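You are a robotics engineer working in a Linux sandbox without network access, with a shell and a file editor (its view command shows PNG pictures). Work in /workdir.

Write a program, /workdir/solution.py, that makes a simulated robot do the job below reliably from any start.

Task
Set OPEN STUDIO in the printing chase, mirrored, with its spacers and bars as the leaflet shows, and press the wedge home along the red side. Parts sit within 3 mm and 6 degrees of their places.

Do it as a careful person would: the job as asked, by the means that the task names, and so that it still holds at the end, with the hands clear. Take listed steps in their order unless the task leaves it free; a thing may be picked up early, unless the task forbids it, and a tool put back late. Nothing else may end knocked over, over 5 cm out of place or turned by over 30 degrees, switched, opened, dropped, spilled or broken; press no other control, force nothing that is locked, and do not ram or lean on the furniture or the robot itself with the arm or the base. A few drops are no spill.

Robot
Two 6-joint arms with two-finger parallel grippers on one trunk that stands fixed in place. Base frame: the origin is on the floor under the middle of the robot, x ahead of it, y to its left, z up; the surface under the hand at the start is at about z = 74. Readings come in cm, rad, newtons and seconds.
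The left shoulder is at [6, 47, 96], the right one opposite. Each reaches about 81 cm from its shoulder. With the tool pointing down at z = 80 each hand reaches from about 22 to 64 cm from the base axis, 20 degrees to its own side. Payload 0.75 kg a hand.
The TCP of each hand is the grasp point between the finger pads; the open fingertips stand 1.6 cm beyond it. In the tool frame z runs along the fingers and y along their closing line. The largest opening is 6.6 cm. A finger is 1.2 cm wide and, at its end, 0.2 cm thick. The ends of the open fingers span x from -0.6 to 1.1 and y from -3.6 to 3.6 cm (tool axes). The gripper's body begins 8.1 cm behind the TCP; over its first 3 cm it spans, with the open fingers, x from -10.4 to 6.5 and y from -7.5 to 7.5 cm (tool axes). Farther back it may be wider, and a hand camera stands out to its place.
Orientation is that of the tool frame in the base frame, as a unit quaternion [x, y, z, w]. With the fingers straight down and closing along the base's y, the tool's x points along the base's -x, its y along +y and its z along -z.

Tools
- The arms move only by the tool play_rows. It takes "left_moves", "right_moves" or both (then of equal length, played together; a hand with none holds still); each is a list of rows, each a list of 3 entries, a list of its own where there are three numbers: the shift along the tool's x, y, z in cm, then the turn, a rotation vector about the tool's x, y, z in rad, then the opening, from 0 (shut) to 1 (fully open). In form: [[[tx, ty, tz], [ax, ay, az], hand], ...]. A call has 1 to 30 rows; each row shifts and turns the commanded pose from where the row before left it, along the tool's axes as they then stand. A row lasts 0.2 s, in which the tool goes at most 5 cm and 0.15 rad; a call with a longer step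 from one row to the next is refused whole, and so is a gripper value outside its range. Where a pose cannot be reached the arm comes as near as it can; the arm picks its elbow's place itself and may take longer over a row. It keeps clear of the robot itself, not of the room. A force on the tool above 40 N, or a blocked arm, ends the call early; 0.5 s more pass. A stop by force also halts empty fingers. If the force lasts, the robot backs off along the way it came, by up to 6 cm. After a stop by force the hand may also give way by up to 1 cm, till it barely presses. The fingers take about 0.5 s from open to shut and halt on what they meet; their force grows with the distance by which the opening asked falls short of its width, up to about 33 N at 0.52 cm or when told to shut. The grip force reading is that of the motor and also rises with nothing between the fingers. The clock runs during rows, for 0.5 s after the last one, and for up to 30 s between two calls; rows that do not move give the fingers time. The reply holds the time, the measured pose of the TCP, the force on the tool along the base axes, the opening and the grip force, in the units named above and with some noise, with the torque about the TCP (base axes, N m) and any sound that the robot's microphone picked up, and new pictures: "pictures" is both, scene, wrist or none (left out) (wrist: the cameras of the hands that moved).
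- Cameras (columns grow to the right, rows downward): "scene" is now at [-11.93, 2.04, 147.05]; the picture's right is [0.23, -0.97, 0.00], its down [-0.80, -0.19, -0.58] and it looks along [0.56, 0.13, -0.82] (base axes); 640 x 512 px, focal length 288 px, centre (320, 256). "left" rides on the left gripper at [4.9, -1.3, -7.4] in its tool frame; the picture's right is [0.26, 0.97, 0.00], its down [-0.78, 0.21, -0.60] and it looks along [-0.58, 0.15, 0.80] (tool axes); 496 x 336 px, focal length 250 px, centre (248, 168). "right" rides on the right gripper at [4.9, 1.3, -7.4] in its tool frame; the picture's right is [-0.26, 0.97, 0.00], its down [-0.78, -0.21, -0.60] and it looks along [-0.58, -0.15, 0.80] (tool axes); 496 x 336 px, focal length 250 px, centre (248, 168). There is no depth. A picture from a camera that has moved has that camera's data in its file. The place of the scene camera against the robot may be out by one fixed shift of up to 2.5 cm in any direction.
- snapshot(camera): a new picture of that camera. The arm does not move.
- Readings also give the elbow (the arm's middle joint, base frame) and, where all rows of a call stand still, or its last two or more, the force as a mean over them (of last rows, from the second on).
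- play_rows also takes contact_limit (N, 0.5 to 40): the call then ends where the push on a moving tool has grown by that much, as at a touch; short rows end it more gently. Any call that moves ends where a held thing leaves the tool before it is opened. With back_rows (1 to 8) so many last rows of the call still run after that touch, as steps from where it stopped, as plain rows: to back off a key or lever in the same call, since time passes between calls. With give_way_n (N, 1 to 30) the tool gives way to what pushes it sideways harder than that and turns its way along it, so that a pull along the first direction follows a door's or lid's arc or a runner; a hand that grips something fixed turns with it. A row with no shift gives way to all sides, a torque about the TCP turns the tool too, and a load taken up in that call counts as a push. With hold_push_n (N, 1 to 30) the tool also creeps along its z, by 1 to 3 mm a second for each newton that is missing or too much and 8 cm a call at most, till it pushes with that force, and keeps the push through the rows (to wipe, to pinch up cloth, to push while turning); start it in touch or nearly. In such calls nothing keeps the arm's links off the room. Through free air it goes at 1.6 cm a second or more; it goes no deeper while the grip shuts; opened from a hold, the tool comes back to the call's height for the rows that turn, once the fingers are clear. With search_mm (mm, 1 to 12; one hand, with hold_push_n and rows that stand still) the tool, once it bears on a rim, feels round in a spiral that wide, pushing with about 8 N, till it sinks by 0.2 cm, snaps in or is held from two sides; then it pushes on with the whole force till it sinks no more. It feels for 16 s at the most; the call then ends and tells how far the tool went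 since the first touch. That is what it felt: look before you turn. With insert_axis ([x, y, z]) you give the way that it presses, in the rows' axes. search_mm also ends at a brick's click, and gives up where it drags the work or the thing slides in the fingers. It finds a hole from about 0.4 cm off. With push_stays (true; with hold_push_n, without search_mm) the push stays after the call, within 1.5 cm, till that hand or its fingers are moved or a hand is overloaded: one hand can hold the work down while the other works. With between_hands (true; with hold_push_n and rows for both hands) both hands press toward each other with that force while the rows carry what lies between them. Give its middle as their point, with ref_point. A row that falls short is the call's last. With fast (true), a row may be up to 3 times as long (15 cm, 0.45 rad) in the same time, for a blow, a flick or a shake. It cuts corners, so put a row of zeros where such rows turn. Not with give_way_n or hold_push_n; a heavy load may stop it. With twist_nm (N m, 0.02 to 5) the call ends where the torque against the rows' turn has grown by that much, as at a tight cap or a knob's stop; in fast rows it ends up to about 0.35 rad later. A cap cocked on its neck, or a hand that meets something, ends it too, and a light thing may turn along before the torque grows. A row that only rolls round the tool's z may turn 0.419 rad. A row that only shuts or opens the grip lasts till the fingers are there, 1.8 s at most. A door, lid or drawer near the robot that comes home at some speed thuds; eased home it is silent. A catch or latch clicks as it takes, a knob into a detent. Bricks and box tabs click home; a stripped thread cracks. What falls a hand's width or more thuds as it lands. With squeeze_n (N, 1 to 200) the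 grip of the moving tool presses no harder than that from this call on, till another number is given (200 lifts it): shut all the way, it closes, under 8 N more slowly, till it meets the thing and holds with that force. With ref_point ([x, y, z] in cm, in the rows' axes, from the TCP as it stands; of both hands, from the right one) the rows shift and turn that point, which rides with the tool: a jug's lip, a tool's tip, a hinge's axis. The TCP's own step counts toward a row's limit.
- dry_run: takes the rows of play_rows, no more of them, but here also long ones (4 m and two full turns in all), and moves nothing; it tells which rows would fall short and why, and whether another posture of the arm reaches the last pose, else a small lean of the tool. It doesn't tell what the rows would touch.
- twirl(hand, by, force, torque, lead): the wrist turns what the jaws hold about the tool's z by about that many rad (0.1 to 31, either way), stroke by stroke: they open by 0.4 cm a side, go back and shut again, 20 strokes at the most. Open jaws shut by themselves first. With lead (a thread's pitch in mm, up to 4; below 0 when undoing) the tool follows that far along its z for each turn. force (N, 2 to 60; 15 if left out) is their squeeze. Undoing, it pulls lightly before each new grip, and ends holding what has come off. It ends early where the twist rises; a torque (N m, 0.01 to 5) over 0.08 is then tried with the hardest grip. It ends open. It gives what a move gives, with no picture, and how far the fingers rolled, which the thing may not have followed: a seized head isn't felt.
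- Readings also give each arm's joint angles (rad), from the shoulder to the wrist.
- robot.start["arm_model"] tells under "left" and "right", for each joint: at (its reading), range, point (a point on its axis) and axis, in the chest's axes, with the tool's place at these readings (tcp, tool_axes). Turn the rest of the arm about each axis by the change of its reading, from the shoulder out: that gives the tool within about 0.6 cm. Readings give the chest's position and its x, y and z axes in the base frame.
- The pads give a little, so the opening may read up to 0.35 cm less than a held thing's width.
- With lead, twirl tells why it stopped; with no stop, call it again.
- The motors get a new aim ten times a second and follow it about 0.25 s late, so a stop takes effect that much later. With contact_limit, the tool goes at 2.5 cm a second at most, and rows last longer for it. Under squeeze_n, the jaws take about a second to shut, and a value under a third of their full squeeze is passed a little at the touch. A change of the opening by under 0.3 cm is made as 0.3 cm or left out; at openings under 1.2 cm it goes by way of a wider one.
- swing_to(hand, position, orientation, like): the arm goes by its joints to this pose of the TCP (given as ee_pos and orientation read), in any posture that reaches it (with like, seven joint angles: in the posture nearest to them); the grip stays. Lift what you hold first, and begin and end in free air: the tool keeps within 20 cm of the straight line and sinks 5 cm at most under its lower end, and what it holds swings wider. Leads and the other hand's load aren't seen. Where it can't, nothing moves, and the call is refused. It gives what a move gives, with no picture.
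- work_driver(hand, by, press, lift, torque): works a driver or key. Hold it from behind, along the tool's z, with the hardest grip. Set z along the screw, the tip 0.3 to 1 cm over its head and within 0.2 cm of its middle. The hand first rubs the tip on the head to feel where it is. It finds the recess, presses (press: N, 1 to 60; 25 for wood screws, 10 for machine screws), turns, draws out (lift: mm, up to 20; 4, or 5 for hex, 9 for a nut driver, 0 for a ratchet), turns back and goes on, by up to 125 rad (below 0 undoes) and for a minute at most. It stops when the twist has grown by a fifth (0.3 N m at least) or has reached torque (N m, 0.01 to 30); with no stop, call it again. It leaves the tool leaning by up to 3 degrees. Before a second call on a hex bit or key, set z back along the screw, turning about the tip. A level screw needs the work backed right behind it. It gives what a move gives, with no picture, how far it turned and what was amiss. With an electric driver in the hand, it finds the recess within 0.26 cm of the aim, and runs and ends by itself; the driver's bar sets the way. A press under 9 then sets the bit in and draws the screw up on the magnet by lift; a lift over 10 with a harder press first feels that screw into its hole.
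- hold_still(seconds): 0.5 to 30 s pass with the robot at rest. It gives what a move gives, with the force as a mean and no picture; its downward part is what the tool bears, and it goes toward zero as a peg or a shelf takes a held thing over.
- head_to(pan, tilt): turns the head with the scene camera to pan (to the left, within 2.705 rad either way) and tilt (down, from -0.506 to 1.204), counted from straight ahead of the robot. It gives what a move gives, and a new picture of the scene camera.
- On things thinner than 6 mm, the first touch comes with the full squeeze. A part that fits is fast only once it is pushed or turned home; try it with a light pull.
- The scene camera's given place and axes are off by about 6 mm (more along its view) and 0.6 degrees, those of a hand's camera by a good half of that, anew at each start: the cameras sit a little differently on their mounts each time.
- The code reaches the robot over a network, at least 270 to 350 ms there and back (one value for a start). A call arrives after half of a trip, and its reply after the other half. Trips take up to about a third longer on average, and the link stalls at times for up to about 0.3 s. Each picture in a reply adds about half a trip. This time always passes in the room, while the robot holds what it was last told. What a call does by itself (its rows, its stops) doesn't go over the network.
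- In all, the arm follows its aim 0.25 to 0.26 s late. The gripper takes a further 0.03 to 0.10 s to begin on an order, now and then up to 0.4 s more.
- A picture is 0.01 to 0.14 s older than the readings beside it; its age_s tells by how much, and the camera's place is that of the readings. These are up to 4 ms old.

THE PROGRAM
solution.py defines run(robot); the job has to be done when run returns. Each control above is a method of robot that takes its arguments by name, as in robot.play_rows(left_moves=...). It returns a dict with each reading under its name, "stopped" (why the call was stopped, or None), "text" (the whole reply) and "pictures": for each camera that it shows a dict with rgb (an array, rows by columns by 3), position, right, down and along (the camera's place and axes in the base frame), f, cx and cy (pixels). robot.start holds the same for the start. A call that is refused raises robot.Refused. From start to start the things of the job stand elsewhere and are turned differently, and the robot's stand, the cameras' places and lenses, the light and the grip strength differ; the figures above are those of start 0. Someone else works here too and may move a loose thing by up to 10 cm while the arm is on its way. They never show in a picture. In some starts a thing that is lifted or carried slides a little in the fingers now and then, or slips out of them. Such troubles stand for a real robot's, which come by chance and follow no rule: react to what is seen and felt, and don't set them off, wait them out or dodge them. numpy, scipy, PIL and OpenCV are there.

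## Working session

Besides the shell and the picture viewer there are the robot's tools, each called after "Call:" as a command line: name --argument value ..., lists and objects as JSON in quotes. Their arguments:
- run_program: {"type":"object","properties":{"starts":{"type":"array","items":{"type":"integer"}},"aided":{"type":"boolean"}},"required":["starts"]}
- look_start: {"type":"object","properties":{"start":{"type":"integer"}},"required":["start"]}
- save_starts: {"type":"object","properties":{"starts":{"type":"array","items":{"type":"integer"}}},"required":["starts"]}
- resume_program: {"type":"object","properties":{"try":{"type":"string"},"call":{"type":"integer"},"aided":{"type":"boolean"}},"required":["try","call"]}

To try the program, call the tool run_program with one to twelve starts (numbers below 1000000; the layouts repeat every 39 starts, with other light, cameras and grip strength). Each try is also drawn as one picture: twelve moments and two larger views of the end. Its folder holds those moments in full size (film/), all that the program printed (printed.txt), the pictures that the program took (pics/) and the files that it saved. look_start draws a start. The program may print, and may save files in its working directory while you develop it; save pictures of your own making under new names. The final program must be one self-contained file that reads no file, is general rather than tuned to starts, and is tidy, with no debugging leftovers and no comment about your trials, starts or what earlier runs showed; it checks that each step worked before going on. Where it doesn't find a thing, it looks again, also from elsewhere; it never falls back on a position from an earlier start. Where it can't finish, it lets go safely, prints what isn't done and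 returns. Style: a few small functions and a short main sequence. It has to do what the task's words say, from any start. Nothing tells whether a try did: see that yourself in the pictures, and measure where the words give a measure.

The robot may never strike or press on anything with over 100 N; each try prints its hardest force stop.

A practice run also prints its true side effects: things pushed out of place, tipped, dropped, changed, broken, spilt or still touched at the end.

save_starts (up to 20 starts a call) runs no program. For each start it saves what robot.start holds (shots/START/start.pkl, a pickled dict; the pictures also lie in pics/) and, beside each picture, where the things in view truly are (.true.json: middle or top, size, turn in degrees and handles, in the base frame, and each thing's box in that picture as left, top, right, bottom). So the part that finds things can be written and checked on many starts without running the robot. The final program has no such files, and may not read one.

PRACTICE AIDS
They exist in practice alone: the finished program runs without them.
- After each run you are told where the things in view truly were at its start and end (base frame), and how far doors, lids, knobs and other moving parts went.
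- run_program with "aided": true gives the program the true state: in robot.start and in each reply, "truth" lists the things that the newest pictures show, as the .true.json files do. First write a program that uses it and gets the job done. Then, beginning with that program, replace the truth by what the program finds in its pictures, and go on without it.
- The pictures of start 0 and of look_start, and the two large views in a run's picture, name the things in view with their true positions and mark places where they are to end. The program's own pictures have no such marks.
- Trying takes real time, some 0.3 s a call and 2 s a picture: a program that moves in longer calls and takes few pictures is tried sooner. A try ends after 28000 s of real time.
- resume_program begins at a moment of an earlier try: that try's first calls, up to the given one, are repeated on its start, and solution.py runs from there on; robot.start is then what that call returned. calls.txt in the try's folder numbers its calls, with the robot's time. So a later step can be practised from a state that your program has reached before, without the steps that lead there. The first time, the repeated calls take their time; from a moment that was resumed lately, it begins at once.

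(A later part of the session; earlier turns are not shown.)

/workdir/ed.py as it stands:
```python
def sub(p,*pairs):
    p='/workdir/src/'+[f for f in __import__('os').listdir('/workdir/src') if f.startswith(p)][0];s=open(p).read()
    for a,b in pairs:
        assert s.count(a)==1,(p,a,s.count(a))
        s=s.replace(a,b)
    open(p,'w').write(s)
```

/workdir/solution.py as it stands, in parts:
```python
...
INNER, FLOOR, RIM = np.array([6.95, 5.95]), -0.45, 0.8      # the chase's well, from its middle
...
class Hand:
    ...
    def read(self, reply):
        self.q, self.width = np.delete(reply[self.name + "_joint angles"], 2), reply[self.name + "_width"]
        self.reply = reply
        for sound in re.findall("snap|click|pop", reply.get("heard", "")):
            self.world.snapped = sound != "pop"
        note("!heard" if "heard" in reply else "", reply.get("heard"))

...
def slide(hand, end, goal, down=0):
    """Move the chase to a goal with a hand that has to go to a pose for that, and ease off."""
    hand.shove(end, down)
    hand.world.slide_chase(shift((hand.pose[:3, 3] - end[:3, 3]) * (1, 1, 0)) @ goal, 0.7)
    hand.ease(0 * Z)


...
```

```bash
cd /workdir && PYTHONPATH=. python3 - <<'E'
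from ed import sub
sub('p8',('-INNER[1] - 1.9, 0.6 - RIM)','-INNER[1] - 1.9, 0.75 - RIM)'),('slide(hand, end, goal, down=3)','slide(hand, end, goal, down=2)'))
E
python3 lint.py; python3 build.py dev && python3 -c "import ast;ast.parse(open('solution.py').read())"
```

```text
unused def run
no doc: ['run', '__init__', '__init__', '__init__', '__init__', 'add', '__init__', 'read']
2325 lines 204 functions
2451 lines
```

Call:
run_program --starts '[285,289,296,297,298,299,300,301,302,303,304,305]' --aided true

```text
start 285: the program ran to its end; ended at 1517 s after 668 calls; force stops 0; side effects: none; picture: runs/056_start285/film.png
truly, at the start (base frame, cm): printing chase middle [52.0, 3.4, 74.8], turned -89.0 degrees; metal spacer middle [45.2, -9.3, 75.6], turned -107.0 degrees; letter o block middle [64.9, 28.7, 75.2], turned 123.0 degrees; letter p block middle [38.3, 18.3, 75.2], turned -88.0 degrees; letter e block middle [55.9, 20.5, 76.0], turned -90.0 degrees; letter n block middle [36.7, 39.7, 75.2], turned 112.0 degrees; metal spacer middle [49.4, -26.4, 74.9], turned 98.0 degrees; spacing bar middle [58.4, -15.7, 75.6], turned -90.0 degrees; letter s block middle [38.4, 32.2, 75.2], turned -112.0 degrees; letter t block middle [55.9, 16.8, 76.0], turned -90.0 degrees; letter u block middle [50.9, 19.7, 76.0], turned 166.0 degrees; letter d block middle [55.5, 42.6, 75.2], turned 124.0 degrees; letter i block middle [66.7, 33.1, 75.2], turned -84.0 degrees; letter o block middle [42.4, 24.8, 75.2], turned -177.0 degrees; spacing bar middle [54.3, -15.7, 75.6], turned -90.0 degrees; locking wedge middle [50.3, -15.7, 76.1], turned -90.0 degrees
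truly, at the end (base frame, cm): printing chase middle [51.6, 3.4, 74.8], turned -89.0 degrees; metal spacer middle [55.7, -2.5, 75.2], turned -89.0 degrees; letter o block middle [50.4, 8.8, 75.6], turned 91.0 degrees; letter p block middle [55.7, 2.4, 75.6], turned -89.0 degrees; letter e block middle [55.6, 4.6, 75.6], turned -89.0 degrees; letter n block middle [55.6, 7.1, 75.6], turned -89.0 degrees; metal spacer middle [55.5, 9.5, 75.2], turned 91.0 degrees; spacing bar middle [48.0, 3.4, 75.2], turned -89.0 degrees; letter s block middle [50.6, -2.3, 75.6], turned 91.0 degrees; letter t block middle [50.6, -0.1, 75.6], turned -89.0 degrees; letter u block middle [50.6, 2.3, 75.6], turned -89.0 degrees; letter d block middle [50.5, 4.9, 75.6], turned -89.0 degrees; letter i block middle [50.5, 6.8, 75.6], turned 91.0 degrees; letter o block middle [55.7, -0.2, 75.6], turned 91.0 degrees; spacing bar middle [53.1, 3.5, 75.2], turned -89.0 degrees; locking wedge middle [46.4, 3.3, 75.8], turned -89.0 degrees
 361 !trouble the S is not where it was 
calls 669 pics 108 real 1742s cpu 115s clock 1517

start 289: the program ran to its end; ended at 1813 s after 790 calls; force stops 0; side effects: none; picture: runs/056_start289/film.png
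truly, at the start (base frame, cm): printing chase middle [57.3, 7.7, 74.8], turned -91.0 degrees; metal spacer middle [47.3, -5.7, 74.9], turned 166.0 degrees; letter o block middle [60.9, 32.0, 76.0], turned -90.0 degrees; letter p block middle [43.2, 18.6, 75.2], turned 180.0 degrees; letter e block middle [60.9, 25.5, 76.0], turned -90.0 degrees; letter n block middle [50.0, 37.6, 76.0], turned 177.0 degrees; metal spacer middle [56.6, -14.4, 75.6], turned 150.0 degrees; spacing bar middle [63.4, -10.7, 75.6], turned -90.0 degrees; letter s block middle [41.5, 31.5, 75.2], turned 3.0 degrees; letter t block middle [58.1, 21.6, 76.0], turned 92.0 degrees; letter u block middle [47.7, 25.7, 75.5], turned 36.0 degrees; letter d block middle [42.6, 44.9, 75.2], turned 136.0 degrees; letter i block middle [70.6, 34.8, 75.2], turned 12.0 degrees; letter o block middle [53.5, 25.5, 76.0], turned -90.0 degrees; spacing bar middle [63.2, -21.7, 74.8], turned 174.0 degrees; locking wedge middle [44.5, -19.7, 74.7], turned -113.0 degrees
truly, at the end (base frame, cm): printing chase middle [56.9, 7.4, 74.8], turned -91.0 degrees; metal spacer middle [61.0, 13.3, 75.2], turned -91.0 degrees; letter o block middle [55.9, 12.8, 75.6], turned 89.0 degrees; letter p block middle [60.9, 6.2, 75.6], turned -91.0 degrees; letter e block middle [61.0, 8.5, 75.6], turned -91.0 degrees; letter n block middle [61.0, 10.9, 75.6], turned 89.0 degrees; metal spacer middle [60.9, 1.4, 75.2], turned -91.0 degrees; spacing bar middle [53.3, 7.4, 75.2], turned -91.0 degrees; letter s block middle [55.8, 1.7, 75.6], turned 89.0 degrees; letter t block middle [55.8, 3.9, 75.6], turned -91.0 degrees; letter u block middle [55.8, 6.3, 75.6], turned -91.0 degrees; letter d block middle [55.9, 8.9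, 75.6], turned -91.0 degrees; letter i block middle [55.9, 10.8, 75.6], turned 89.0 degrees; letter o block middle [60.9, 3.7, 75.6], turned -91.0 degrees; spacing bar middle [58.4, 7.4, 75.2], turned -91.0 degrees; locking wedge middle [51.7, 7.5, 75.8], turned 89.0 degrees
 344 !trouble the right hand has met something 
 676 !trouble the wedge has its foot on the other side 
calls 791 pics 130 real 2095s cpu 129s clock 1813

start 296: the program ran to its end; ended at 1648 s after 715 calls; force stops 0; side effects: none; picture: runs/056_start296/film.png
truly, at the start (base frame, cm): printing chase middle [42.2, 14.0, 74.8], turned -90.0 degrees; metal spacer middle [36.2, -1.7, 75.6], turned 0.0 degrees; letter o block middle [45.9, 37.0, 76.0], turned -90.0 degrees; letter p block middle [26.8, 15.8, 75.2], turned 139.0 degrees; letter e block middle [45.9, 30.5, 76.0], turned -90.0 degrees; letter n block middle [39.0, 48.1, 75.7], turned -22.0 degrees; metal spacer middle [38.9, -11.0, 75.6], turned -115.0 degrees; spacing bar middle [48.4, -5.7, 75.6], turned -90.0 degrees; letter s block middle [22.7, 39.8, 75.2], turned -51.0 degrees; letter t block middle [45.9, 26.8, 76.0], turned -90.0 degrees; letter u block middle [38.5, 34.2, 76.0], turned -90.0 degrees; letter d block middle [44.4, 54.3, 75.2], turned 165.0 degrees; letter i block middle [52.4, 43.4, 75.2], turned -6.0 degrees; letter o block middle [38.5, 30.5, 76.0], turned -90.0 degrees; spacing bar middle [44.3, -5.7, 75.6], turned -90.0 degrees; locking wedge middle [32.4, -7.1, 74.7], turned 95.0 degrees
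truly, at the end (base frame, cm): printing chase middle [41.3, 14.0, 74.8], turned -90.0 degrees; metal spacer middle [45.4, 8.0, 75.2], turned -90.0 degrees; letter o block middle [45.4, 10.3, 75.6], turned 90.0 degrees; letter p block middle [45.4, 12.9, 75.6], turned -90.0 degrees; letter e block middle [45.4, 15.1, 75.6], turned -90.0 degrees; letter n block middle [45.4, 17.6, 75.6], turned 90.0 degrees; metal spacer middle [45.4, 19.9, 75.2], turned -90.0 degrees; spacing bar middle [37.7, 14.0, 75.2], turned -90.0 degrees; letter s block middle [40.3, 8.3, 75.6], turned 90.0 degrees; letter t block middle [40.3, 10.5, 75.6], turned -90.0 degrees; letter u block middle [40.3, 12.9, 75.6], turned -90.0 degrees; letter d block middle [40.3, 15.5, 75.6], turned -90.0 degrees; letter i block middle [40.3, 17.4, 75.6], turned 90.0 degrees; letter o block middle [40.3, 19.4, 75.6], turned 90.0 degrees; spacing bar middle [42.8, 14.0, 75.2], turned 90.0 degrees; locking wedge middle [36.2, 14.0, 75.8], turned -90.0 degrees
 296 !trouble the spacer is not where it was 
calls 716 pics 118 real 1899s cpu 123s clock 1648

start 297: the program ran to its end; ended at 1598 s after 705 calls; force stops 0; side effects: none; picture: runs/056_start297/film.png
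truly, at the start (base frame, cm): printing chase middle [52.1, -6.3, 74.8], turned -88.0 degrees; metal spacer middle [46.7, -20.1, 75.6], turned -17.0 degrees; letter o block middle [56.2, 14.4, 76.0], turned -30.0 degrees; letter p block middle [39.0, 4.0, 75.2], turned 28.0 degrees; letter e block middle [61.0, 18.6, 75.2], turned -180.0 degrees; letter n block middle [40.3, 24.6, 75.2], turned -109.0 degrees; metal spacer middle [45.1, -26.5, 75.6], turned -95.0 degrees; spacing bar middle [58.4, -25.7, 75.6], turned -90.0 degrees; letter s block middle [48.5, 21.7, 76.0], turned -90.0 degrees; letter t block middle [55.9, 6.9, 76.0], turned -90.0 degrees; letter u block middle [48.5, 14.2, 76.0], turned -90.0 degrees; letter d block middle [40.9, 34.0, 75.2], turned -45.0 degrees; letter i block middle [65.3, 21.4, 75.2], turned 65.0 degrees; letter o block middle [42.2, 13.6, 75.2], turned -22.0 degrees; spacing bar middle [54.3, -25.7, 75.6], turned -90.0 degrees; locking wedge middle [50.3, -25.7, 76.1], turned -90.0 degrees
truly, at the end (base frame, cm): printing chase middle [51.8, -6.0, 74.8], turned -88.0 degrees; metal spacer middle [56.1, -11.8, 75.2], turned 92.0 degrees; letter o block middle [50.6, -0.6, 75.6], turned -88.0 degrees; letter p block middle [55.9, -7.0, 75.6], turned -88.0 degrees; letter e block middle [55.8, -4.7, 75.6], turned -88.0 degrees; letter n block middle [55.7, -2.3, 75.6], turned 92.0 degrees; metal spacer middle [55.6, 0.1, 75.2], turned 92.0 degrees; spacing bar middle [48.2, -6.1, 75.2], turned -88.0 degrees; letter s block middle [51.0, -11.8, 75.6], turned -88.0 degrees; letter t block middle [50.9, -9.5, 75.6], turned -88.0 degrees; letter u block middle [50.8, -7.1, 75.6], turned -88.0 degrees; letter d block middle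 [50.7, -4.6, 75.6], turned -88.0 degrees; letter i block middle [50.7, -2.6, 75.6], turned -88.0 degrees; letter o block middle [56.0, -9.5, 75.6], turned -88.0 degrees; spacing bar middle [53.3, -5.9, 75.2], turned 92.0 degrees; locking wedge middle [46.7, -6.2, 75.8], turned 92.0 degrees
calls 706 pics 112 real 1853s cpu 114s clock 1598

start 298: the program ran to its end; ended at 1696 s after 747 calls; force stops 0; side effects: none; picture: runs/056_start298/film.png
truly, at the start (base frame, cm): printing chase middle [52.2, 4.0, 74.8], turned -90.0 degrees; metal spacer middle [45.5, -9.3, 75.6], turned -91.0 degrees; letter o block middle [56.8, 24.4, 76.0], turned 93.0 degrees; letter p block middle [37.5, 10.2, 75.2], turned -98.0 degrees; letter e block middle [55.9, 20.5, 76.0], turned -90.0 degrees; letter n block middle [46.8, 43.3, 75.2], turned 146.0 degrees; metal spacer middle [43.9, -25.1, 74.8], turned -113.0 degrees; spacing bar middle [56.3, -25.5, 74.8], turned -1.0 degrees; letter s block middle [33.1, 20.0, 75.2], turned 106.0 degrees; letter t block middle [55.9, 16.9, 76.0], turned -90.0 degrees; letter u block middle [48.5, 24.2, 76.0], turned -90.0 degrees; letter d block middle [48.3, 35.3, 76.0], turned -90.0 degrees; letter i block middle [67.1, 33.2, 75.2], turned 117.0 degrees; letter o block middle [42.4, 21.1, 75.2], turned -87.0 degrees; spacing bar middle [54.3, -15.7, 75.6], turned -90.0 degrees; locking wedge middle [50.3, -15.7, 76.1], turned -90.0 degrees
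truly, at the end (base frame, cm): printing chase middle [51.9, 3.9, 74.8], turned -90.0 degrees; metal spacer middle [55.9, 9.8, 75.2], turned 90.0 degrees; letter o block middle [56.0, 0.2, 75.6], turned 90.0 degrees; letter p block middle [56.0, 2.8, 75.6], turned -90.0 degrees; letter e block middle [55.9, 5.0, 75.6], turned -90.0 degrees; letter n block middle [55.9, 7.5, 75.6], turned -90.0 degrees; metal spacer middle [56.0, -2.1, 75.2], turned -90.0 degrees; spacing bar middle [48.3, 3.9, 75.2], turned -90.0 degrees; letter s block middle [50.9, -1.9, 75.6], turned -90.0 degrees; letter t block middle [50.9, 0.4, 75.6], turned -90.0 degrees; letter u block middle [50.9, 2.8, 75.6], turned -90.0 degrees; letter d block middle [50.8, 5.3, 75.6], turned -90.0 degrees; letter i block middle [50.8, 7.3, 75.6], turned -90.0 degrees; letter o block middle [50.8, 9.3, 75.6], turned 90.0 degrees; spacing bar middle [53.4, 3.9, 75.2], turned -90.0 degrees; locking wedge middle [46.7, 3.8, 75.8], turned -90.0 degrees
 306 !earlier spacer#20 0 [-0.09 -0.97  0.02 -0.    0.    0.02]
 511 !trouble the left hand has met something 
calls 748 pics 124 real 1939s cpu 145s clock 1696

start 299: the program ran to its end; ended at 1531 s after 704 calls; force stops 0; side effects: none; picture: runs/056_start299/film.png
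truly, at the start (base frame, cm): printing chase middle [52.2, 4.0, 74.8], turned -90.0 degrees; metal spacer middle [46.2, -11.7, 75.6], turned 0.0 degrees; letter o block middle [63.5, 33.4, 75.2], turned 93.0 degrees; letter p block middle [48.5, 16.9, 76.0], turned -90.0 degrees; letter e block middle [55.9, 20.5, 76.0], turned -90.0 degrees; letter n block middle [52.2, 43.7, 75.2], turned 105.0 degrees; metal spacer middle [42.2, -21.1, 74.9], turned 163.0 degrees; spacing bar middle [58.4, -15.7, 75.6], turned -90.0 degrees; letter s block middle [48.5, 31.7, 76.0], turned -90.0 degrees; letter t block middle [55.9, 16.8, 76.0], turned -90.0 degrees; letter u block middle [48.5, 24.2, 76.0], turned -90.0 degrees; letter d block middle [40.5, 35.8, 75.2], turned -111.0 degrees; letter i block middle [62.9, 28.6, 75.2], turned 178.0 degrees; letter o block middle [42.1, 23.5, 75.2], turned -23.0 degrees; spacing bar middle [54.3, -15.7, 75.6], turned -90.0 degrees; locking wedge middle [50.3, -15.7, 76.1], turned -90.0 degrees
truly, at the end (base frame, cm): printing chase middle [51.5, 3.7, 74.8], turned -91.0 degrees; metal spacer middle [55.5, -2.3, 75.2], turned 89.0 degrees; letter o block middle [50.5, 9.2, 75.6], turned -91.0 degrees; letter p block middle [55.6, 2.6, 75.6], turned -91.0 degrees; letter e block middle [55.6, 4.8, 75.6], turned -91.0 degrees; letter n block middle [55.6, 7.3, 75.6], turned -91.0 degrees; metal spacer middle [55.6, 9.7, 75.2], turned 89.0 degrees; spacing bar middle [47.9, 3.9, 75.2], turned -91.0 degrees; letter s block middle [50.4, -1.9, 75.6], turned 89.0 degrees; letter t block middle [50.5, 0.3, 75.6], turned -91.0 degrees; letter u block middle [50.5, 2.7, 75.6], turned -91.0 degrees; letter d block middle [50.5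, 5.3, 75.6], turned -91.0 degrees; letter i block middle [50.5, 7.2, 75.6], turned 89.0 degrees; letter o block middle [55.6, 0.0, 75.6], turned 89.0 degrees; spacing bar middle [53.0, 3.7, 75.2], turned -91.0 degrees; locking wedge middle [46.4, 3.8, 75.8], turned -91.0 degrees
 190 !trouble the N is not where it was 
calls 705 pics 114 real 1799s cpu 123s clock 1530

start 300: the program ran to its end; ended at 1458 s after 625 calls; force stops 0; side effects: none; picture: runs/056_start300/film.png
truly, at the start (base frame, cm): printing chase middle [52.2, 4.0, 74.8], turned -90.0 degrees; metal spacer middle [46.2, -11.7, 75.6], turned 0.0 degrees; letter o block middle [55.9, 27.0, 76.0], turned -90.0 degrees; letter p block middle [47.4, 15.9, 76.0], turned -92.0 degrees; letter e block middle [66.3, 30.5, 75.2], turned -1.0 degrees; letter n block middle [55.8, 42.8, 75.2], turned -87.0 degrees; metal spacer middle [32.7, -11.2, 74.8], turned -51.0 degrees; spacing bar middle [58.4, -15.7, 75.6], turned -90.0 degrees; letter s block middle [35.0, 21.9, 75.2], turned -94.0 degrees; letter t block middle [55.9, 16.8, 76.0], turned -90.0 degrees; letter u block middle [48.5, 24.2, 76.0], turned -90.0 degrees; letter d block middle [38.4, 37.4, 75.2], turned -147.0 degrees; letter i block middle [55.9, 23.6, 76.0], turned -90.0 degrees; letter o block middle [48.5, 20.5, 76.0], turned -90.0 degrees; spacing bar middle [54.3, -15.7, 75.6], turned -90.0 degrees; locking wedge middle [50.3, -15.7, 76.1], turned -90.0 degrees
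truly, at the end (base frame, cm): printing chase middle [51.7, 3.7, 74.8], turned -91.0 degrees; metal spacer middle [55.7, -2.4, 75.2], turned 89.0 degrees; letter o block middle [50.7, 9.1, 75.6], turned 89.0 degrees; letter p block middle [55.8, 2.5, 75.6], turned -91.0 degrees; letter e block middle [55.8, 4.7, 75.6], turned -91.0 degrees; letter n block middle [55.8, 7.2, 75.6], turned 89.0 degrees; metal spacer middle [55.8, 9.6, 75.2], turned -91.0 degrees; spacing bar middle [48.1, 3.7, 75.2], turned -91.0 degrees; letter s block middle [50.6, -2.1, 75.6], turned 89.0 degrees; letter t block middle [50.6, 0.2, 75.6], turned -91.0 degrees; letter u block middle [50.7, 2.6, 75.6], turned -91.0 degrees; letter d block middle [50.7, 5.1, 75.6], turned -91.0 degrees; letter i block middle [50.7, 7.1, 75.6], turned -91.0 degrees; letter o block middle [55.7, -0.1, 75.6], turned 89.0 degrees; spacing bar middle [53.2, 3.7, 75.2], turned -91.0 degrees; locking wedge middle [46.6, 3.7, 75.8], turned -91.0 degrees
 239 !trouble no hand reaches there 
calls 626 pics 113 real 1693s cpu 126s clock 1458

start 301: the program ran to its end; ended at 1403 s after 592 calls; force stops 0; side effects: none; picture: runs/056_start301/film.png
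truly, at the start (base frame, cm): printing chase middle [42.2, 9.0, 74.8], turned -90.0 degrees; metal spacer middle [34.0, -4.3, 75.5], turned 66.0 degrees; letter o block middle [55.3, 35.7, 75.2], turned -52.0 degrees; letter p block middle [31.7, 22.3, 75.2], turned -86.0 degrees; letter e block middle [45.9, 25.5, 76.0], turned -90.0 degrees; letter n block middle [25.9, 41.4, 75.2], turned -171.0 degrees; metal spacer middle [30.3, -14.7, 74.8], turned -44.0 degrees; spacing bar middle [55.4, -16.6, 75.3], turned -16.0 degrees; letter s block middle [22.4, 31.5, 75.2], turned -110.0 degrees; letter t block middle [45.9, 21.8, 76.0], turned -90.0 degrees; letter u block middle [38.5, 29.2, 76.0], turned -90.0 degrees; letter d block middle [42.1, 42.9, 75.8], turned 63.0 degrees; letter i block middle [45.9, 28.6, 76.0], turned -90.0 degrees; letter o block middle [38.5, 25.5, 76.0], turned -90.0 degrees; spacing bar middle [44.3, -10.7, 75.6], turned -90.0 degrees; locking wedge middle [40.3, -10.7, 76.1], turned -90.0 degrees
truly, at the end (base frame, cm): printing chase middle [41.7, 8.9, 74.8], turned -90.0 degrees; metal spacer middle [45.7, 3.0, 75.2], turned 90.0 degrees; letter o block middle [40.6, 14.3, 75.6], turned 90.0 degrees; letter p block middle [45.7, 7.8, 75.6], turned -90.0 degrees; letter e block middle [45.7, 10.1, 75.6], turned -90.0 degrees; letter n block middle [45.7, 12.5, 75.6], turned 90.0 degrees; metal spacer middle [45.7, 14.9, 75.2], turned -90.0 degrees; spacing bar middle [43.2, 8.9, 75.2], turned 90.0 degrees; letter s block middle [40.6, 3.2, 75.6], turned -90.0 degrees; letter t block middle [40.6, 5.4, 75.6], turned -90.0 degrees; letter u block middle [40.6, 7.8, 75.6], turned -90.0 degrees; letter d block middle [40.6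, 10.4, 75.6], turned -90.0 degrees; letter i block middle [40.6, 12.3, 75.6], turned 90.0 degrees; letter o block middle [45.7, 5.3, 75.6], turned 90.0 degrees; spacing bar middle [38.1, 8.9, 75.2], turned -90.0 degrees; locking wedge middle [36.5, 8.9, 75.8], turned -90.0 degrees
calls 593 pics 111 real 1585s cpu 122s clock 1403

start 302: the program ran to its end; ended at 1787 s after 789 calls; force stops 0; side effects: none; picture: runs/056_start302/film.png
truly, at the start (base frame, cm): printing chase middle [57.2, 4.0, 74.8], turned -90.0 degrees; metal spacer middle [51.2, -11.7, 75.6], turned 0.0 degrees; letter o block middle [59.3, 16.8, 76.0], turned -89.0 degrees; letter p block middle [50.3, 16.5, 76.0], turned -71.0 degrees; letter e block middle [60.9, 20.5, 76.0], turned -90.0 degrees; letter n block middle [49.6, 38.2, 75.7], turned -118.0 degrees; metal spacer middle [46.0, -13.2, 74.8], turned 67.0 degrees; spacing bar middle [63.4, -15.7, 75.6], turned -90.0 degrees; letter s block middle [39.9, 23.6, 75.2], turned -57.0 degrees; letter t block middle [70.3, 29.6, 75.2], turned -103.0 degrees; letter u block middle [53.5, 24.2, 76.0], turned -90.0 degrees; letter d block middle [53.3, 44.0, 75.2], turned 71.0 degrees; letter i block middle [60.7, 24.9, 76.0], turned -33.0 degrees; letter o block middle [47.7, 24.1, 75.2], turned -25.0 degrees; spacing bar middle [59.3, -15.7, 75.6], turned -90.0 degrees; locking wedge middle [55.3, -15.7, 76.1], turned -90.0 degrees
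truly, at the end (base frame, cm): printing chase middle [57.0, 4.4, 74.8], turned -89.0 degrees; metal spacer middle [61.0, 10.4, 75.2], turned 90.0 degrees; letter o block middle [55.9, 9.9, 75.6], turned -90.0 degrees; letter p block middle [61.1, 3.4, 75.6], turned -90.0 degrees; letter e block middle [61.1, 5.6, 75.6], turned -90.0 degrees; letter n block middle [61.0, 8.1, 75.6], turned 90.0 degrees; metal spacer middle [61.1, -1.5, 75.2], turned 90.0 degrees; spacing bar middle [53.4, 4.5, 75.2], turned -90.0 degrees; letter s block middle [56.0, -1.3, 75.6], turned 90.0 degrees; letter t block middle [56.0, 0.9, 75.6], turned -90.0 degrees; letter u block middle [56.0, 3.3, 75.6], turned -90.0 degrees; letter d block middle [56.0, 5.9, 75.6], turned -90.0 degrees; letter i block middle [55.9, 7.9, 75.6], turned -90.0 degrees; letter o block middle [61.1, 0.8, 75.6], turned -90.0 degrees; spacing bar middle [58.5, 4.4, 75.2], turned -90.0 degrees; locking wedge middle [51.9, 4.4, 75.8], turned 90.0 degrees
  98 !cut short stopped in row 4 (right hand): the held thing left the tool; the commanded pose is now the mea
  98 !trouble the right arm was stopped: stopped in row 4 (right hand): the held thing left the tool; the comm
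  98 !dropped spacer#17 (48.09,-12.68,78.47 y67.3 t3.3)
 100 !resync [-0.   -0.02 -0.    0.   -0.01  0.  ]
 514 !resync [ 0.   -0.01 -0.01  0.   -0.   -0.  ]
 669 !trouble the fingers missed the wedge 
 673 !trouble the wedge lies otherwise than it seemed 
 785 !resync [ 0.   -0.01 -0.01 -0.   -0.   -0.  ]
calls 790 pics 121 real 2058s cpu 133s clock 1787

start 303: the program ran to its end; ended at 1388 s after 606 calls; force stops 0; side effects: none; picture: runs/056_start303/film.png
truly, at the start (base frame, cm): printing chase middle [52.1, 4.6, 74.8], turned -90.0 degrees; metal spacer middle [45.2, -12.4, 75.6], turned 143.0 degrees; letter o block middle [62.5, 30.0, 75.2], turned 4.0 degrees; letter p block middle [38.1, 7.4, 75.2], turned -39.0 degrees; letter e block middle [55.9, 20.5, 76.0], turned -90.0 degrees; letter n block middle [58.9, 40.9, 75.2], turned -86.0 degrees; metal spacer middle [40.8, -24.5, 74.8], turned -102.0 degrees; spacing bar middle [58.4, -15.7, 75.6], turned -90.0 degrees; letter s block middle [34.6, 21.0, 75.2], turned 18.0 degrees; letter t block middle [55.9, 16.9, 76.0], turned -90.0 degrees; letter u block middle [48.5, 24.2, 76.0], turned -90.0 degrees; letter d block middle [40.0, 40.8, 75.2], turned -71.0 degrees; letter i block middle [57.4, 26.6, 76.0], turned -19.0 degrees; letter o block middle [42.7, 20.6, 75.6], turned 140.0 degrees; spacing bar middle [54.3, -15.7, 75.6], turned -90.0 degrees; locking wedge middle [50.3, -15.7, 76.1], turned -90.0 degrees
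truly, at the end (base frame, cm): printing chase middle [51.7, 4.7, 74.8], turned -90.0 degrees; metal spacer middle [55.8, -1.3, 75.2], turned 90.0 degrees; letter o block middle [50.6, 10.1, 75.6], turned -90.0 degrees; letter p block middle [55.7, 3.6, 75.6], turned -90.0 degrees; letter e block middle [55.7, 5.9, 75.6], turned -90.0 degrees; letter n block middle [55.7, 8.3, 75.6], turned 90.0 degrees; metal spacer middle [55.7, 10.7, 75.2], turned 90.0 degrees; spacing bar middle [48.1, 4.7, 75.2], turned -90.0 degrees; letter s block middle [50.7, -1.1, 75.6], turned -90.0 degrees; letter t block middle [50.6, 1.2, 75.6], turned -90.0 degrees; letter u block middle [50.6, 3.6, 75.6], turned -90.0 degrees; letter d block middle [50.6, 6.1, 75.6], turned -90.0 degrees; letter i block middle [50.6, 8.1, 75.6], turned -90.0 degrees; letter o block middle [55.7, 1.1, 75.6], turned -90.0 degrees; spacing bar middle [53.2, 4.7, 75.2], turned -90.0 degrees; locking wedge middle [46.5, 4.6, 75.8], turned -90.0 degrees
 339 !resync [-0.01  0.01  0.02 -0.   -0.02  0.  ]
calls 607 pics 104 real 1652s cpu 119s clock 1388

start 304: the program ran to its end; ended at 2037 s after 828 calls; force stops 0; side effects: none; picture: runs/056_start304/film.png
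truly, at the start (base frame, cm): printing chase middle [57.4, 9.0, 74.8], turned -88.0 degrees; metal spacer middle [51.2, -6.7, 75.6], turned 0.0 degrees; letter o block middle [71.0, 38.2, 75.2], turned 131.0 degrees; letter p block middle [41.8, 16.2, 75.2], turned -58.0 degrees; letter e block middle [62.7, 31.9, 76.0], turned -84.0 degrees; letter n block middle [44.3, 42.9, 75.2], turned 172.0 degrees; metal spacer middle [44.9, -14.5, 74.8], turned -99.0 degrees; spacing bar middle [63.4, -10.7, 75.6], turned -90.0 degrees; letter s block middle [41.1, 24.2, 75.2], turned -88.0 degrees; letter t block middle [60.9, 21.8, 76.0], turned -90.0 degrees; letter u block middle [53.5, 29.2, 76.0], turned -90.0 degrees; letter d block middle [60.8, 46.7, 75.2], turned -22.0 degrees; letter i block middle [60.9, 28.6, 76.0], turned -90.0 degrees; letter o block middle [53.5, 25.5, 76.0], turned -90.0 degrees; spacing bar middle [59.3, -10.7, 75.6], turned -90.0 degrees; locking wedge middle [45.4, -19.8, 75.2], turned -179.0 degrees
truly, at the end (base frame, cm): printing chase middle [57.0, 9.4, 74.8], turned -89.0 degrees; metal spacer middle [61.2, 3.5, 75.2], turned 91.0 degrees; letter o block middle [55.8, 14.8, 75.6], turned 91.0 degrees; letter p block middle [61.1, 8.4, 75.6], turned -89.0 degrees; letter e block middle [61.0, 10.6, 75.6], turned -89.0 degrees; letter n block middle [61.0, 13.1, 75.6], turned -89.0 degrees; metal spacer middle [60.9, 15.4, 75.2], turned -89.0 degrees; spacing bar middle [53.4, 9.2, 75.2], turned -89.0 degrees; letter s block middle [56.1, 3.6, 75.6], turned 91.0 degrees; letter t block middle [56.0, 5.9, 75.6], turned -89.0 degrees; letter u block middle [56.0, 8.3, 75.6], turned -89.0 degrees; letter d block middle [55.9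, 10.8, 75.6], turned -89.0 degrees; letter i block middle [55.9, 12.8, 75.6], turned -89.0 degrees; letter o block middle [61.1, 5.8, 75.6], turned -89.0 degrees; spacing bar middle [58.5, 9.4, 75.2], turned -89.0 degrees; locking wedge middle [51.8, 9.2, 75.8], turned 91.0 degrees
 723 !trouble the wedge has its foot on the other side 
calls 829 pics 153 real 2187s cpu 129s clock 2037

start 305: the program ran to its end; ended at 1821 s after 853 calls; force stops 0; side effects: none; picture: runs/056_start305/film.png
truly, at the start (base frame, cm): printing chase middle [52.2, 4.0, 74.8], turned -90.0 degrees; metal spacer middle [48.6, -9.7, 75.6], turned 119.0 degrees; letter o block middle [55.9, 27.0, 76.0], turned -90.0 degrees; letter p block middle [48.5, 16.9, 76.0], turned -90.0 degrees; letter e block middle [61.9, 28.3, 75.2], turned 7.0 degrees; letter n block middle [49.9, 38.8, 75.6], turned -12.0 degrees; metal spacer middle [42.0, -23.5, 74.8], turned 41.0 degrees; spacing bar middle [58.4, -15.7, 75.6], turned -90.0 degrees; letter s block middle [34.6, 21.8, 75.2], turned -159.0 degrees; letter t block middle [55.9, 16.8, 76.0], turned -90.0 degrees; letter u block middle [48.5, 24.2, 76.0], turned -90.0 degrees; letter d block middle [39.7, 42.5, 75.2], turned 85.0 degrees; letter i block middle [65.6, 32.9, 75.2], turned 112.0 degrees; letter o block middle [48.5, 20.5, 76.0], turned -90.0 degrees; spacing bar middle [54.3, -15.7, 75.6], turned -90.0 degrees; locking wedge middle [39.6, -19.1, 75.2], turned 2.0 degrees
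truly, at the end (base frame, cm): printing chase middle [52.0, 3.7, 74.8], turned -89.0 degrees; metal spacer middle [56.1, -2.2, 75.2], turned 90.0 degrees; letter o block middle [50.9, 9.1, 75.6], turned 90.0 degrees; letter p block middle [56.0, 2.7, 75.6], turned -90.0 degrees; letter e block middle [56.0, 4.9, 75.6], turned -90.0 degrees; letter n block middle [56.0, 7.4, 75.6], turned 90.0 degrees; metal spacer middle [56.0, 9.7, 75.2], turned -90.0 degrees; spacing bar middle [48.4, 3.8, 75.2], turned -90.0 degrees; letter s block middle [51.0, -2.0, 75.6], turned 90.0 degrees; letter t block middle [50.9, 0.2, 75.6], turned -90.0 degrees; letter u block middle [50.9, 2.6, 75.6], turned -90.0 degrees; letter d block middle [50.9, 5.2, 75.6], turned -90.0 degrees; letter i block middle [50.9, 7.1, 75.6], turned 90.0 degrees; letter o block middle [56.0, 0.1, 75.6], turned -90.0 degrees; spacing bar middle [53.5, 3.8, 75.2], turned -90.0 degrees; locking wedge middle [46.8, 3.7, 75.8], turned 90.0 degrees
 594 !trouble the right hand has met something 
 604 !trouble the fingers missed the wedge 
 675 !cut short stopped in row 4 (right hand): the held thing left the tool; the commanded pose is now the mea
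 675 !trouble the right arm was stopped: stopped in row 4 (right hand): the held thing left the tool; the comm
 675 !dropped wedge#20 (33.86,-13.62,78.18 y-44.4 t90.0)
 677 !resync [ 0.   -0.02 -0.01 -0.    0.    0.  ]
 732 !trouble the wedge has its foot on the other side 
calls 854 pics 120 real 2130s cpu 125s clock 1821
```

View /workdir/runs/056_start289/film.png

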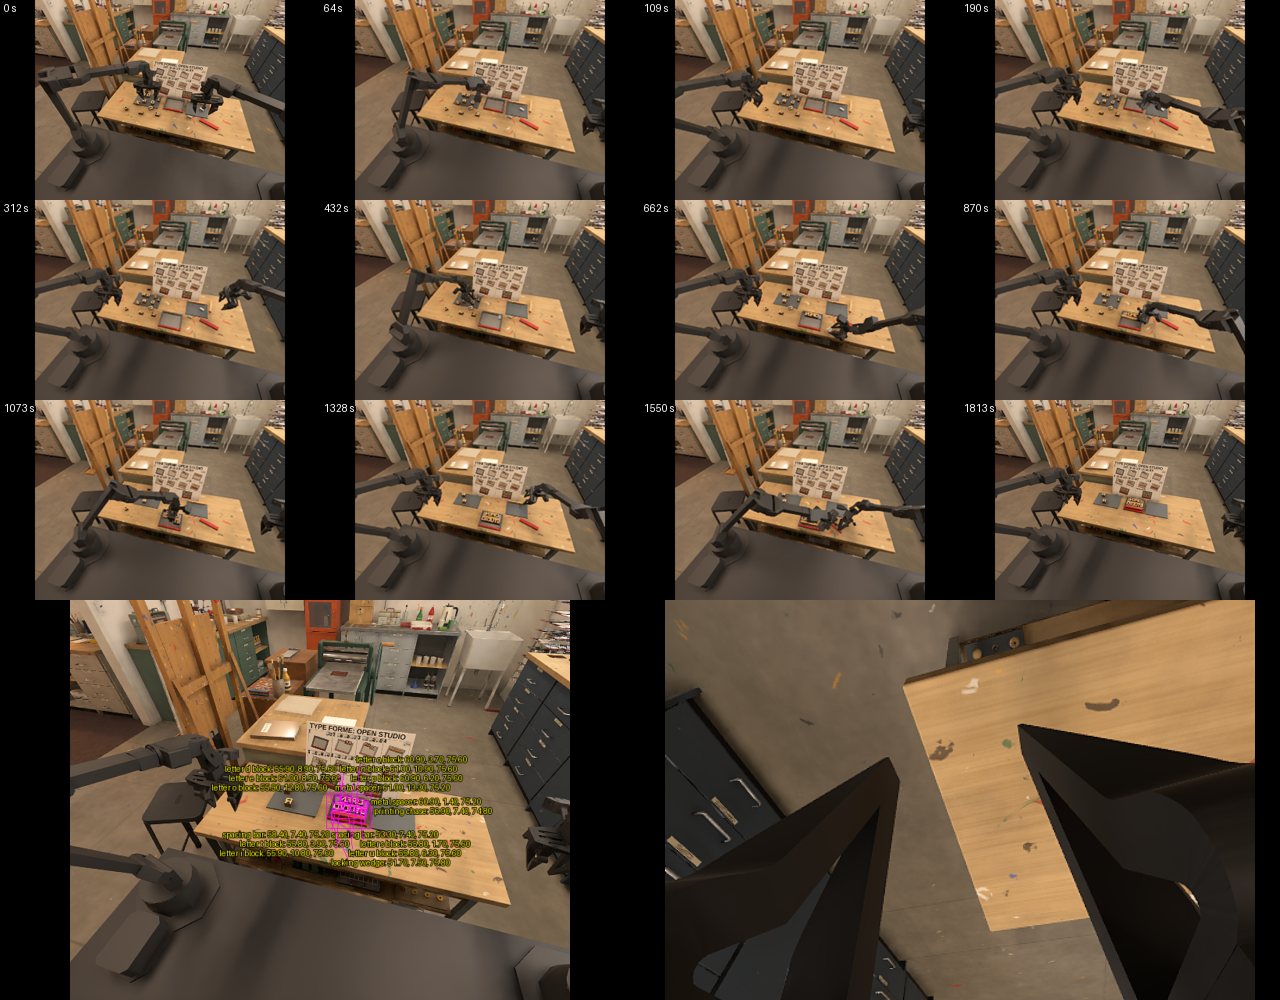

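```bash
cd /workdir && ls runs/056_start289 runs/056_start289/film; cat src/p2_shapes.py; grep -h '!gauge' runs/056*/log.txt | awk '{print $4,$5,$6}' | sort | uniq -c
```

```text
runs/056_start289:
calls.txt
checks.pkl
film
film.png
log.txt
pics
printed.txt
rec.pkl
snaps.pkl
solution.py

runs/056_start289/film:
00_0s.png
01_64s.png
02_109s.png
03_190s.png
04_312s.png
05_432s.png
06_662s.png
07_870s.png
08_1073s.png
09_1328s.png
10_1550s.png
11_1813s.png


# ---------------------------------------------------------------- shapes of the things

TABLE, MAT_HEIGHT = 74.0, 0.8
INNER, FLOOR, RIM = np.array([6.95, 5.95]), -0.45, 0.8      # the chase's well, from its middle
LETTER_WIDTH = dict(O=2.7, P=2.4, E=2.1, N=2.8, S=2.2, T=2.3, U=2.5, D=2.6, I=1.3, A=2.9, R=3.0)
FACE, SHOULDER = 1.15, 0.93                                 # heights over a letter's middle
LIT = ("steel", "wood", "brown")                            # colours of things known by their bright top
PIXEL = 0.16                                                # of a glyph's bitmap
UPRIGHT, HALF_TURN = np.eye(4), turn(Z, np.pi)
QUARTER_TURNS = [turn(axis, angle) for axis in (X, Z) for angle in (np.pi / 2, -np.pi / 2)]


def rectangle(x, y):
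    return [(-x, -y), (x, -y), (x, y), (-x, y)]


def glyph_loops(letter):
    """Outline (anticlockwise) and hole of a mirrored glyph, seen from above."""
    a, b, c, t = LETTER_WIDTH[letter] / 2 - 0.08, 1.57, 0.41, 0.63
    i, j, h = a - t, b - t, t / 2
    bowl = [(i, -0.44), (i, -b), (a, -b), (a, b), (c - a, b), (-a, b - c), (-a, c - 0.44), (c - a, -0.44)]
    half = {
        "O": [(c - a, -b), (a - c, -b), (a, c - b), (a, b - c)],
        "N": [(-a, -b), (0.75 - a, -b), (i, 0.56), (i, -b), (a, -b)],
        "I": [(-a, -b), (a, -b), (a, -1.12), (h, -1.12), (h, 1.12), (a, 1.12)],
        "S": [(h - a, -b), (a - h, -b), (a, h - b), (a, -t), (i, -t), (i, -j), (-i, -j), (-i, -h), (a - h, -h),
              (a, 0), (a, b - h)]}
    whole = {
        "P": bowl,
        "R": bowl + [(-0.87, -0.44), (-a, -b), (0.7 - a, -b), (-0.16, -0.44)],
        "D": [(0.57 - a, -b), (a, -b), (a, b), (0.57 - a, b), (-a, 1), (-a, -1)],
        "E": [(-a, -b), (a, -b), (a, b), (-a, b), (-a, j), (i, j), (i, h), (-0.57, h), (-0.57, -h), (i, -h),
              (i, -j), (-a, -j)],
        "T": [(-h, -b), (h, -b), (h, j), (a, j), (a, b), (-a, b), (-a, j), (-h, j)],
        "U": [(c - a, -b), (a - c, -b), (a, c - b), (a, b), (i, b), (i, -j), (-i, -j), (-i, b), (-a, b),
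              (-a, c - b)],
        "A": [(-a, -b), (-i, -b), (-i, -0.69), (i, -0.69), (i, -b), (a, -b), (a, j), (i, b), (-i, b), (-a, j)]}
    outline = whole.get(letter) or half[letter] + [(-x, -y) for x, y in half[letter]]
    low = dict(O=-j, D=-j, P=0.19, R=0.19, A=-0.06).get(letter)
    return [outline] + ([] if low is None else [[(-i, low), (-i, j), (i, j), (i, low)]])


def loop_edges(outline, z, tone=0):
    """Edges as (start, end, normal of the face on their left, of the other face, tone).

    The tone is +1 or -1 where the left is stronger or weaker in the shape's colour than what lies behind.
    """
    return [((*a, z), (*b, z), Z, -Z, tone) for a, b in zip(outline, outline[1:] + outline[:1])]


def prism_edges(outline, low, high, tone=1):
    """All edges of an upright prism, each once in either direction."""
    edges, ends = [], np.array(outline, float)
    sides = np.cross(np.c_[np.roll(ends, -1, 0) - ends, np.zeros(len(ends))], Z)
    for k, (a, side) in enumerate(zip(ends, sides)):
        b, side, before = ends[(k + 1) % len(ends)], side / norm(side), sides[k - 1] / norm(sides[k - 1])
        for start, end, left, right in (((*a, high), (*b, high), Z, side), ((*a, low), (*b, low), side, -Z),
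                                        ((*a, high), (*a, low), side, before)):
            edges += [(start, end, left, right, tone), (end, start, right, left, tone)]
    return edges


class Shape:
    """A rigid model: edges to look for, solid boxes, a colour, and the turns that leave it as it is."""

    def __init__(self, size, colour, edges=None, boxes=None, alike=(UPRIGHT, HALF_TURN), glyph=None):
        self.half, self.colour, self.alike, self.glyph = np.array(size) / 2, colour, np.array(alike), glyph
        edges = edges or prism_edges(rectangle(*self.half[:2]), -self.half[2], self.half[2])
        self.start, self.end, self.left, self.right, self.tone = (np.array(a, float) for a in zip(*edges))
        self.boxes = np.array(boxes or [(-self.half, self.half)], float)
        self.corners = grid(*[(-1, 1)] * 3) * self.half
        self.radius = norm(self.half)

    def colour_at(self, pose):
        """A letter that has fallen over shows its brown body instead of its face."""
        return "brown" if self.glyph is not None and pose[2, 2] < 0.7 else self.colour

    def height(self, pose):
        """How far the thing reaches above and below its middle."""
        return np.abs(pose[..., 2, :3]) @ self.half


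def letter_shape(letter, tone=-1):
    """A block of the given tone with a raised glyph, which is also kept as a bitmap."""
    a, loops = LETTER_WIDTH[letter] / 2, glyph_loops(letter)
    edges = prism_edges(rectangle(a, 1.7), -FACE, SHOULDER, tone) + sum((loop_edges(l, FACE, 1) for l in loops), [])
    boxes = [((-a, -1.7, -FACE), (a, 1.7, SHOULDER)), ((0.08 - a, -1.57, 0), (a - 0.08, 1.57, FACE))]
    size = np.array([int(2 * a / PIXEL), 21])
    bitmap = np.zeros(size[::-1] * 8, np.uint8)
    cv2.fillPoly(bitmap, [np.int32(np.round((np.array(l) / PIXEL + size / 2) * 8 - 0.5)) for l in loops], 255)
    glyph = cv2.GaussianBlur(cv2.resize(np.float32(bitmap), size, interpolation=cv2.INTER_AREA), (0, 0), 0.5)
    alike = (UPRIGHT, HALF_TURN) if letter in "OINS" else (UPRIGHT,)
    return Shape((2 * a, 3.4, 2.3), "light", edges, boxes, alike, glyph)


def wedge_shape():
    """A tall bar that tapers at its foot."""
    profile = [(-0.5, -1.35), (0.5, -1.35), (0.7, -0.7), (0.7, 1.35), (-0.7, 1.35), (-0.7, -0.7)]
    edges = [(*np.roll(edge[:4], 1, 1), 1) for edge in prism_edges(profile, -6.8, 6.8)]
    boxes = [((-6.8, -0.5, -1.35), (6.8, 0.5, 1.35)), ((-6.8, -0.7, -0.7), (6.8, 0.7, 1.35))]
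    return Shape((13.6, 1.4, 2.7), "red", edges, boxes)


def chase_shape():
    """A floor and four walls, chamfered inside; the red wall is at -y."""
    (a, b), (c, d), chamfer = INNER + 1.2, INNER, 0.2
    lip, foot = loop_edges(rectangle(c, d)[::-1], RIM - chamfer), loop_edges(rectangle(c, d), FLOOR)
    red = [(*lip[2][:3], Y, 1), (lip[2][1], lip[2][0], Y, Z, 0), (*foot[0][:4], -1)]
    edges = prism_edges(rectangle(a, b), -RIM, RIM) + lip[:2] + lip[3:] + foot[1:] + red
    boxes = [((-a, -b, -RIM), (a, b, FLOOR))]
    for c, d, top in ((c, d, RIM - chamfer), (c + chamfer, d + chamfer, RIM)):
        boxes += [((-a, -b, -RIM), (-c, b, top)), ((c, -b, -RIM), (a, b, top)),
                  ((-a, -b, -RIM), (a, -d, top)), ((-a, d, -RIM), (a, b, top))]
    return Shape((2 * a, 2 * b, 2 * RIM), "frame", edges, boxes, (UPRIGHT,))


def leaflet_shape():
    """The leaning sheet with its stand, as a flight of thin boxes."""
    low, high = (-5.6, -14.8), (1.8, 14.8)
    corners = [(-21, *low), (21, *low), (21, *high), (-21, *high)]
    front = np.cross(X, np.subtract(corners[2], corners[1]))
    edges = [(a, b, front, -front, 1) for a, b in zip(corners, corners[1:] + corners[:1])]
    steps = np.linspace(low, high, 9)
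    boxes = [((-21, a[0], a[1]), (21, b[0] + 0.4, b[1])) for a, b in zip(steps, steps[1:])]
    return Shape((42, 11.5, 29.6), "paper", edges, boxes + [((-18, -2, -14.8), (18, 5.75, 8))], (UPRIGHT,))


def rolls(axis, count):
    return [flip @ turn(axis, 2 * np.pi * k / count) for k in range(count) for flip in (UPRIGHT, HALF_TURN)]


SHAPES = {letter: letter_shape(letter) for letter in LETTER_WIDTH} | {
    "spacer": Shape((1.8, 3.4, 1.7), "steel", alike=rolls(Y, 2)),
    "bar": Shape((13.6, 1.7, 1.7), "wood", alike=rolls(X, 4)),
    "wedge": wedge_shape(),
    "chase": chase_shape(),
    "letter board": Shape((22, 15, MAT_HEIGHT), "grey"),
    "bar board": Shape((17, 15, MAT_HEIGHT), "grey"),
    "leaflet": leaflet_shape()}
HELD_SHAPES = SHAPES | {letter: letter_shape(letter, 0) for letter in LETTER_WIDTH}     # seen against any ground


# ---------------------------------------------------------------- shape of the hand

OPENING, TIP, TIP_MIDDLE = 6.6, 1.585, 0.35     # widest gap; z of the fingertips and x of their middle
FROM_TIPS = shift(-TIP_MIDDLE, 0, -TIP)         # the hand's pose as seen from between its fingertips


def finger_section(rise):
    """Corners of a finger's cross-section at a height over its tip; y counts from its inner face."""
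    inner, outer = 0.092 * rise, 0.21 + 0.428 * min(rise, 6)
    back, front = -0.14 - 0.344 * rise, 0.84 + 0.204 * rise
    return [(x, y, TIP - rise) for x in (back, front) for y in (inner, outer)]


def both_fingers(points, width):
    points = np.array(points, float) + Y * width / 2
    return points, points * (1, -1, 1)


def fingertip_shape():
    """The outline that the open fingertips show to their own camera."""
    (back, _, front, outer), (back_up, _, _, outer_up) = finger_section(0), finger_section(3)
    left, right = both_fingers([back_up, back, back, front, outer, outer_up], OPENING)
    ends = np.r_[left[::-1], right].reshape(-1, 2, 3)
    return Shape((2, 8, 4), "light", [(a, b, -Z, Z, -1) for a, b in ends], [(Z * 9, Z * 10)])


@functools.lru_cache(64)
def hand_balls(width):
    """Balls (x, y, z, radius) that fill the hand: fingers, rails, bracket, camera and wrist."""
    corners = np.array([finger_section(rise) for rise in (0, 0.4, 0.8, 1.3, 2, 2.8, 3.7, 4.7, 6, 7.5, 9)])
    finger = np.r_[corners.reshape(-1, 3), (corners[:, :2] + corners[:, 2:]).reshape(-1, 3) / 2]
    fingers = np.vstack(both_fingers(finger, width))
    body = [(grid((-2.4, 0.4), np.linspace(-6.2, 6.2, 7), (-9.5, -11.5)), 1.8),
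            (grid((-8.6, -6.6, -4.6), (-0.8, 0.8), (-9.7, -12)), 2.1),
            (grid((3, 5), (-1.8, 0, 1.8), (-9.2, -11.5)), 2.0),
            (grid((0,), (0,), (-14, -17, -20)), 4.5)]
    return np.vstack([np.c_[points, np.full(len(points), size)] for points, size in [(fingers, 0)] + body])


FINGERTIPS = fingertip_shape()
HAND_CORNERS = np.r_[grid((-2.4, 0.4), (-6.2, 6.2), (-9.5,)), grid((-8.6, 5), (-1.5, 1.5), (-9.4,))]
HAND = Shape((1, 1, 1), "dark", boxes=[(ball[:3] - ball[3] - 0.8, ball[:3] + ball[3] + 0.8) for ball in hand_balls(3)])
      1 1.58 1.80 1.58
      2 1.59 1.80 1.59
      3 1.66 1.80 1.66
      2 1.67 1.80 1.67
     13 1.68 1.80 1.68
      1 1.68 1.80 1.70
      1 1.69 1.80 1.67
     10 1.69 1.80 1.69
      1 1.69 1.80 1.70
      1 1.70 1.80 1.70
      1 1.79 1.80 1.79
```

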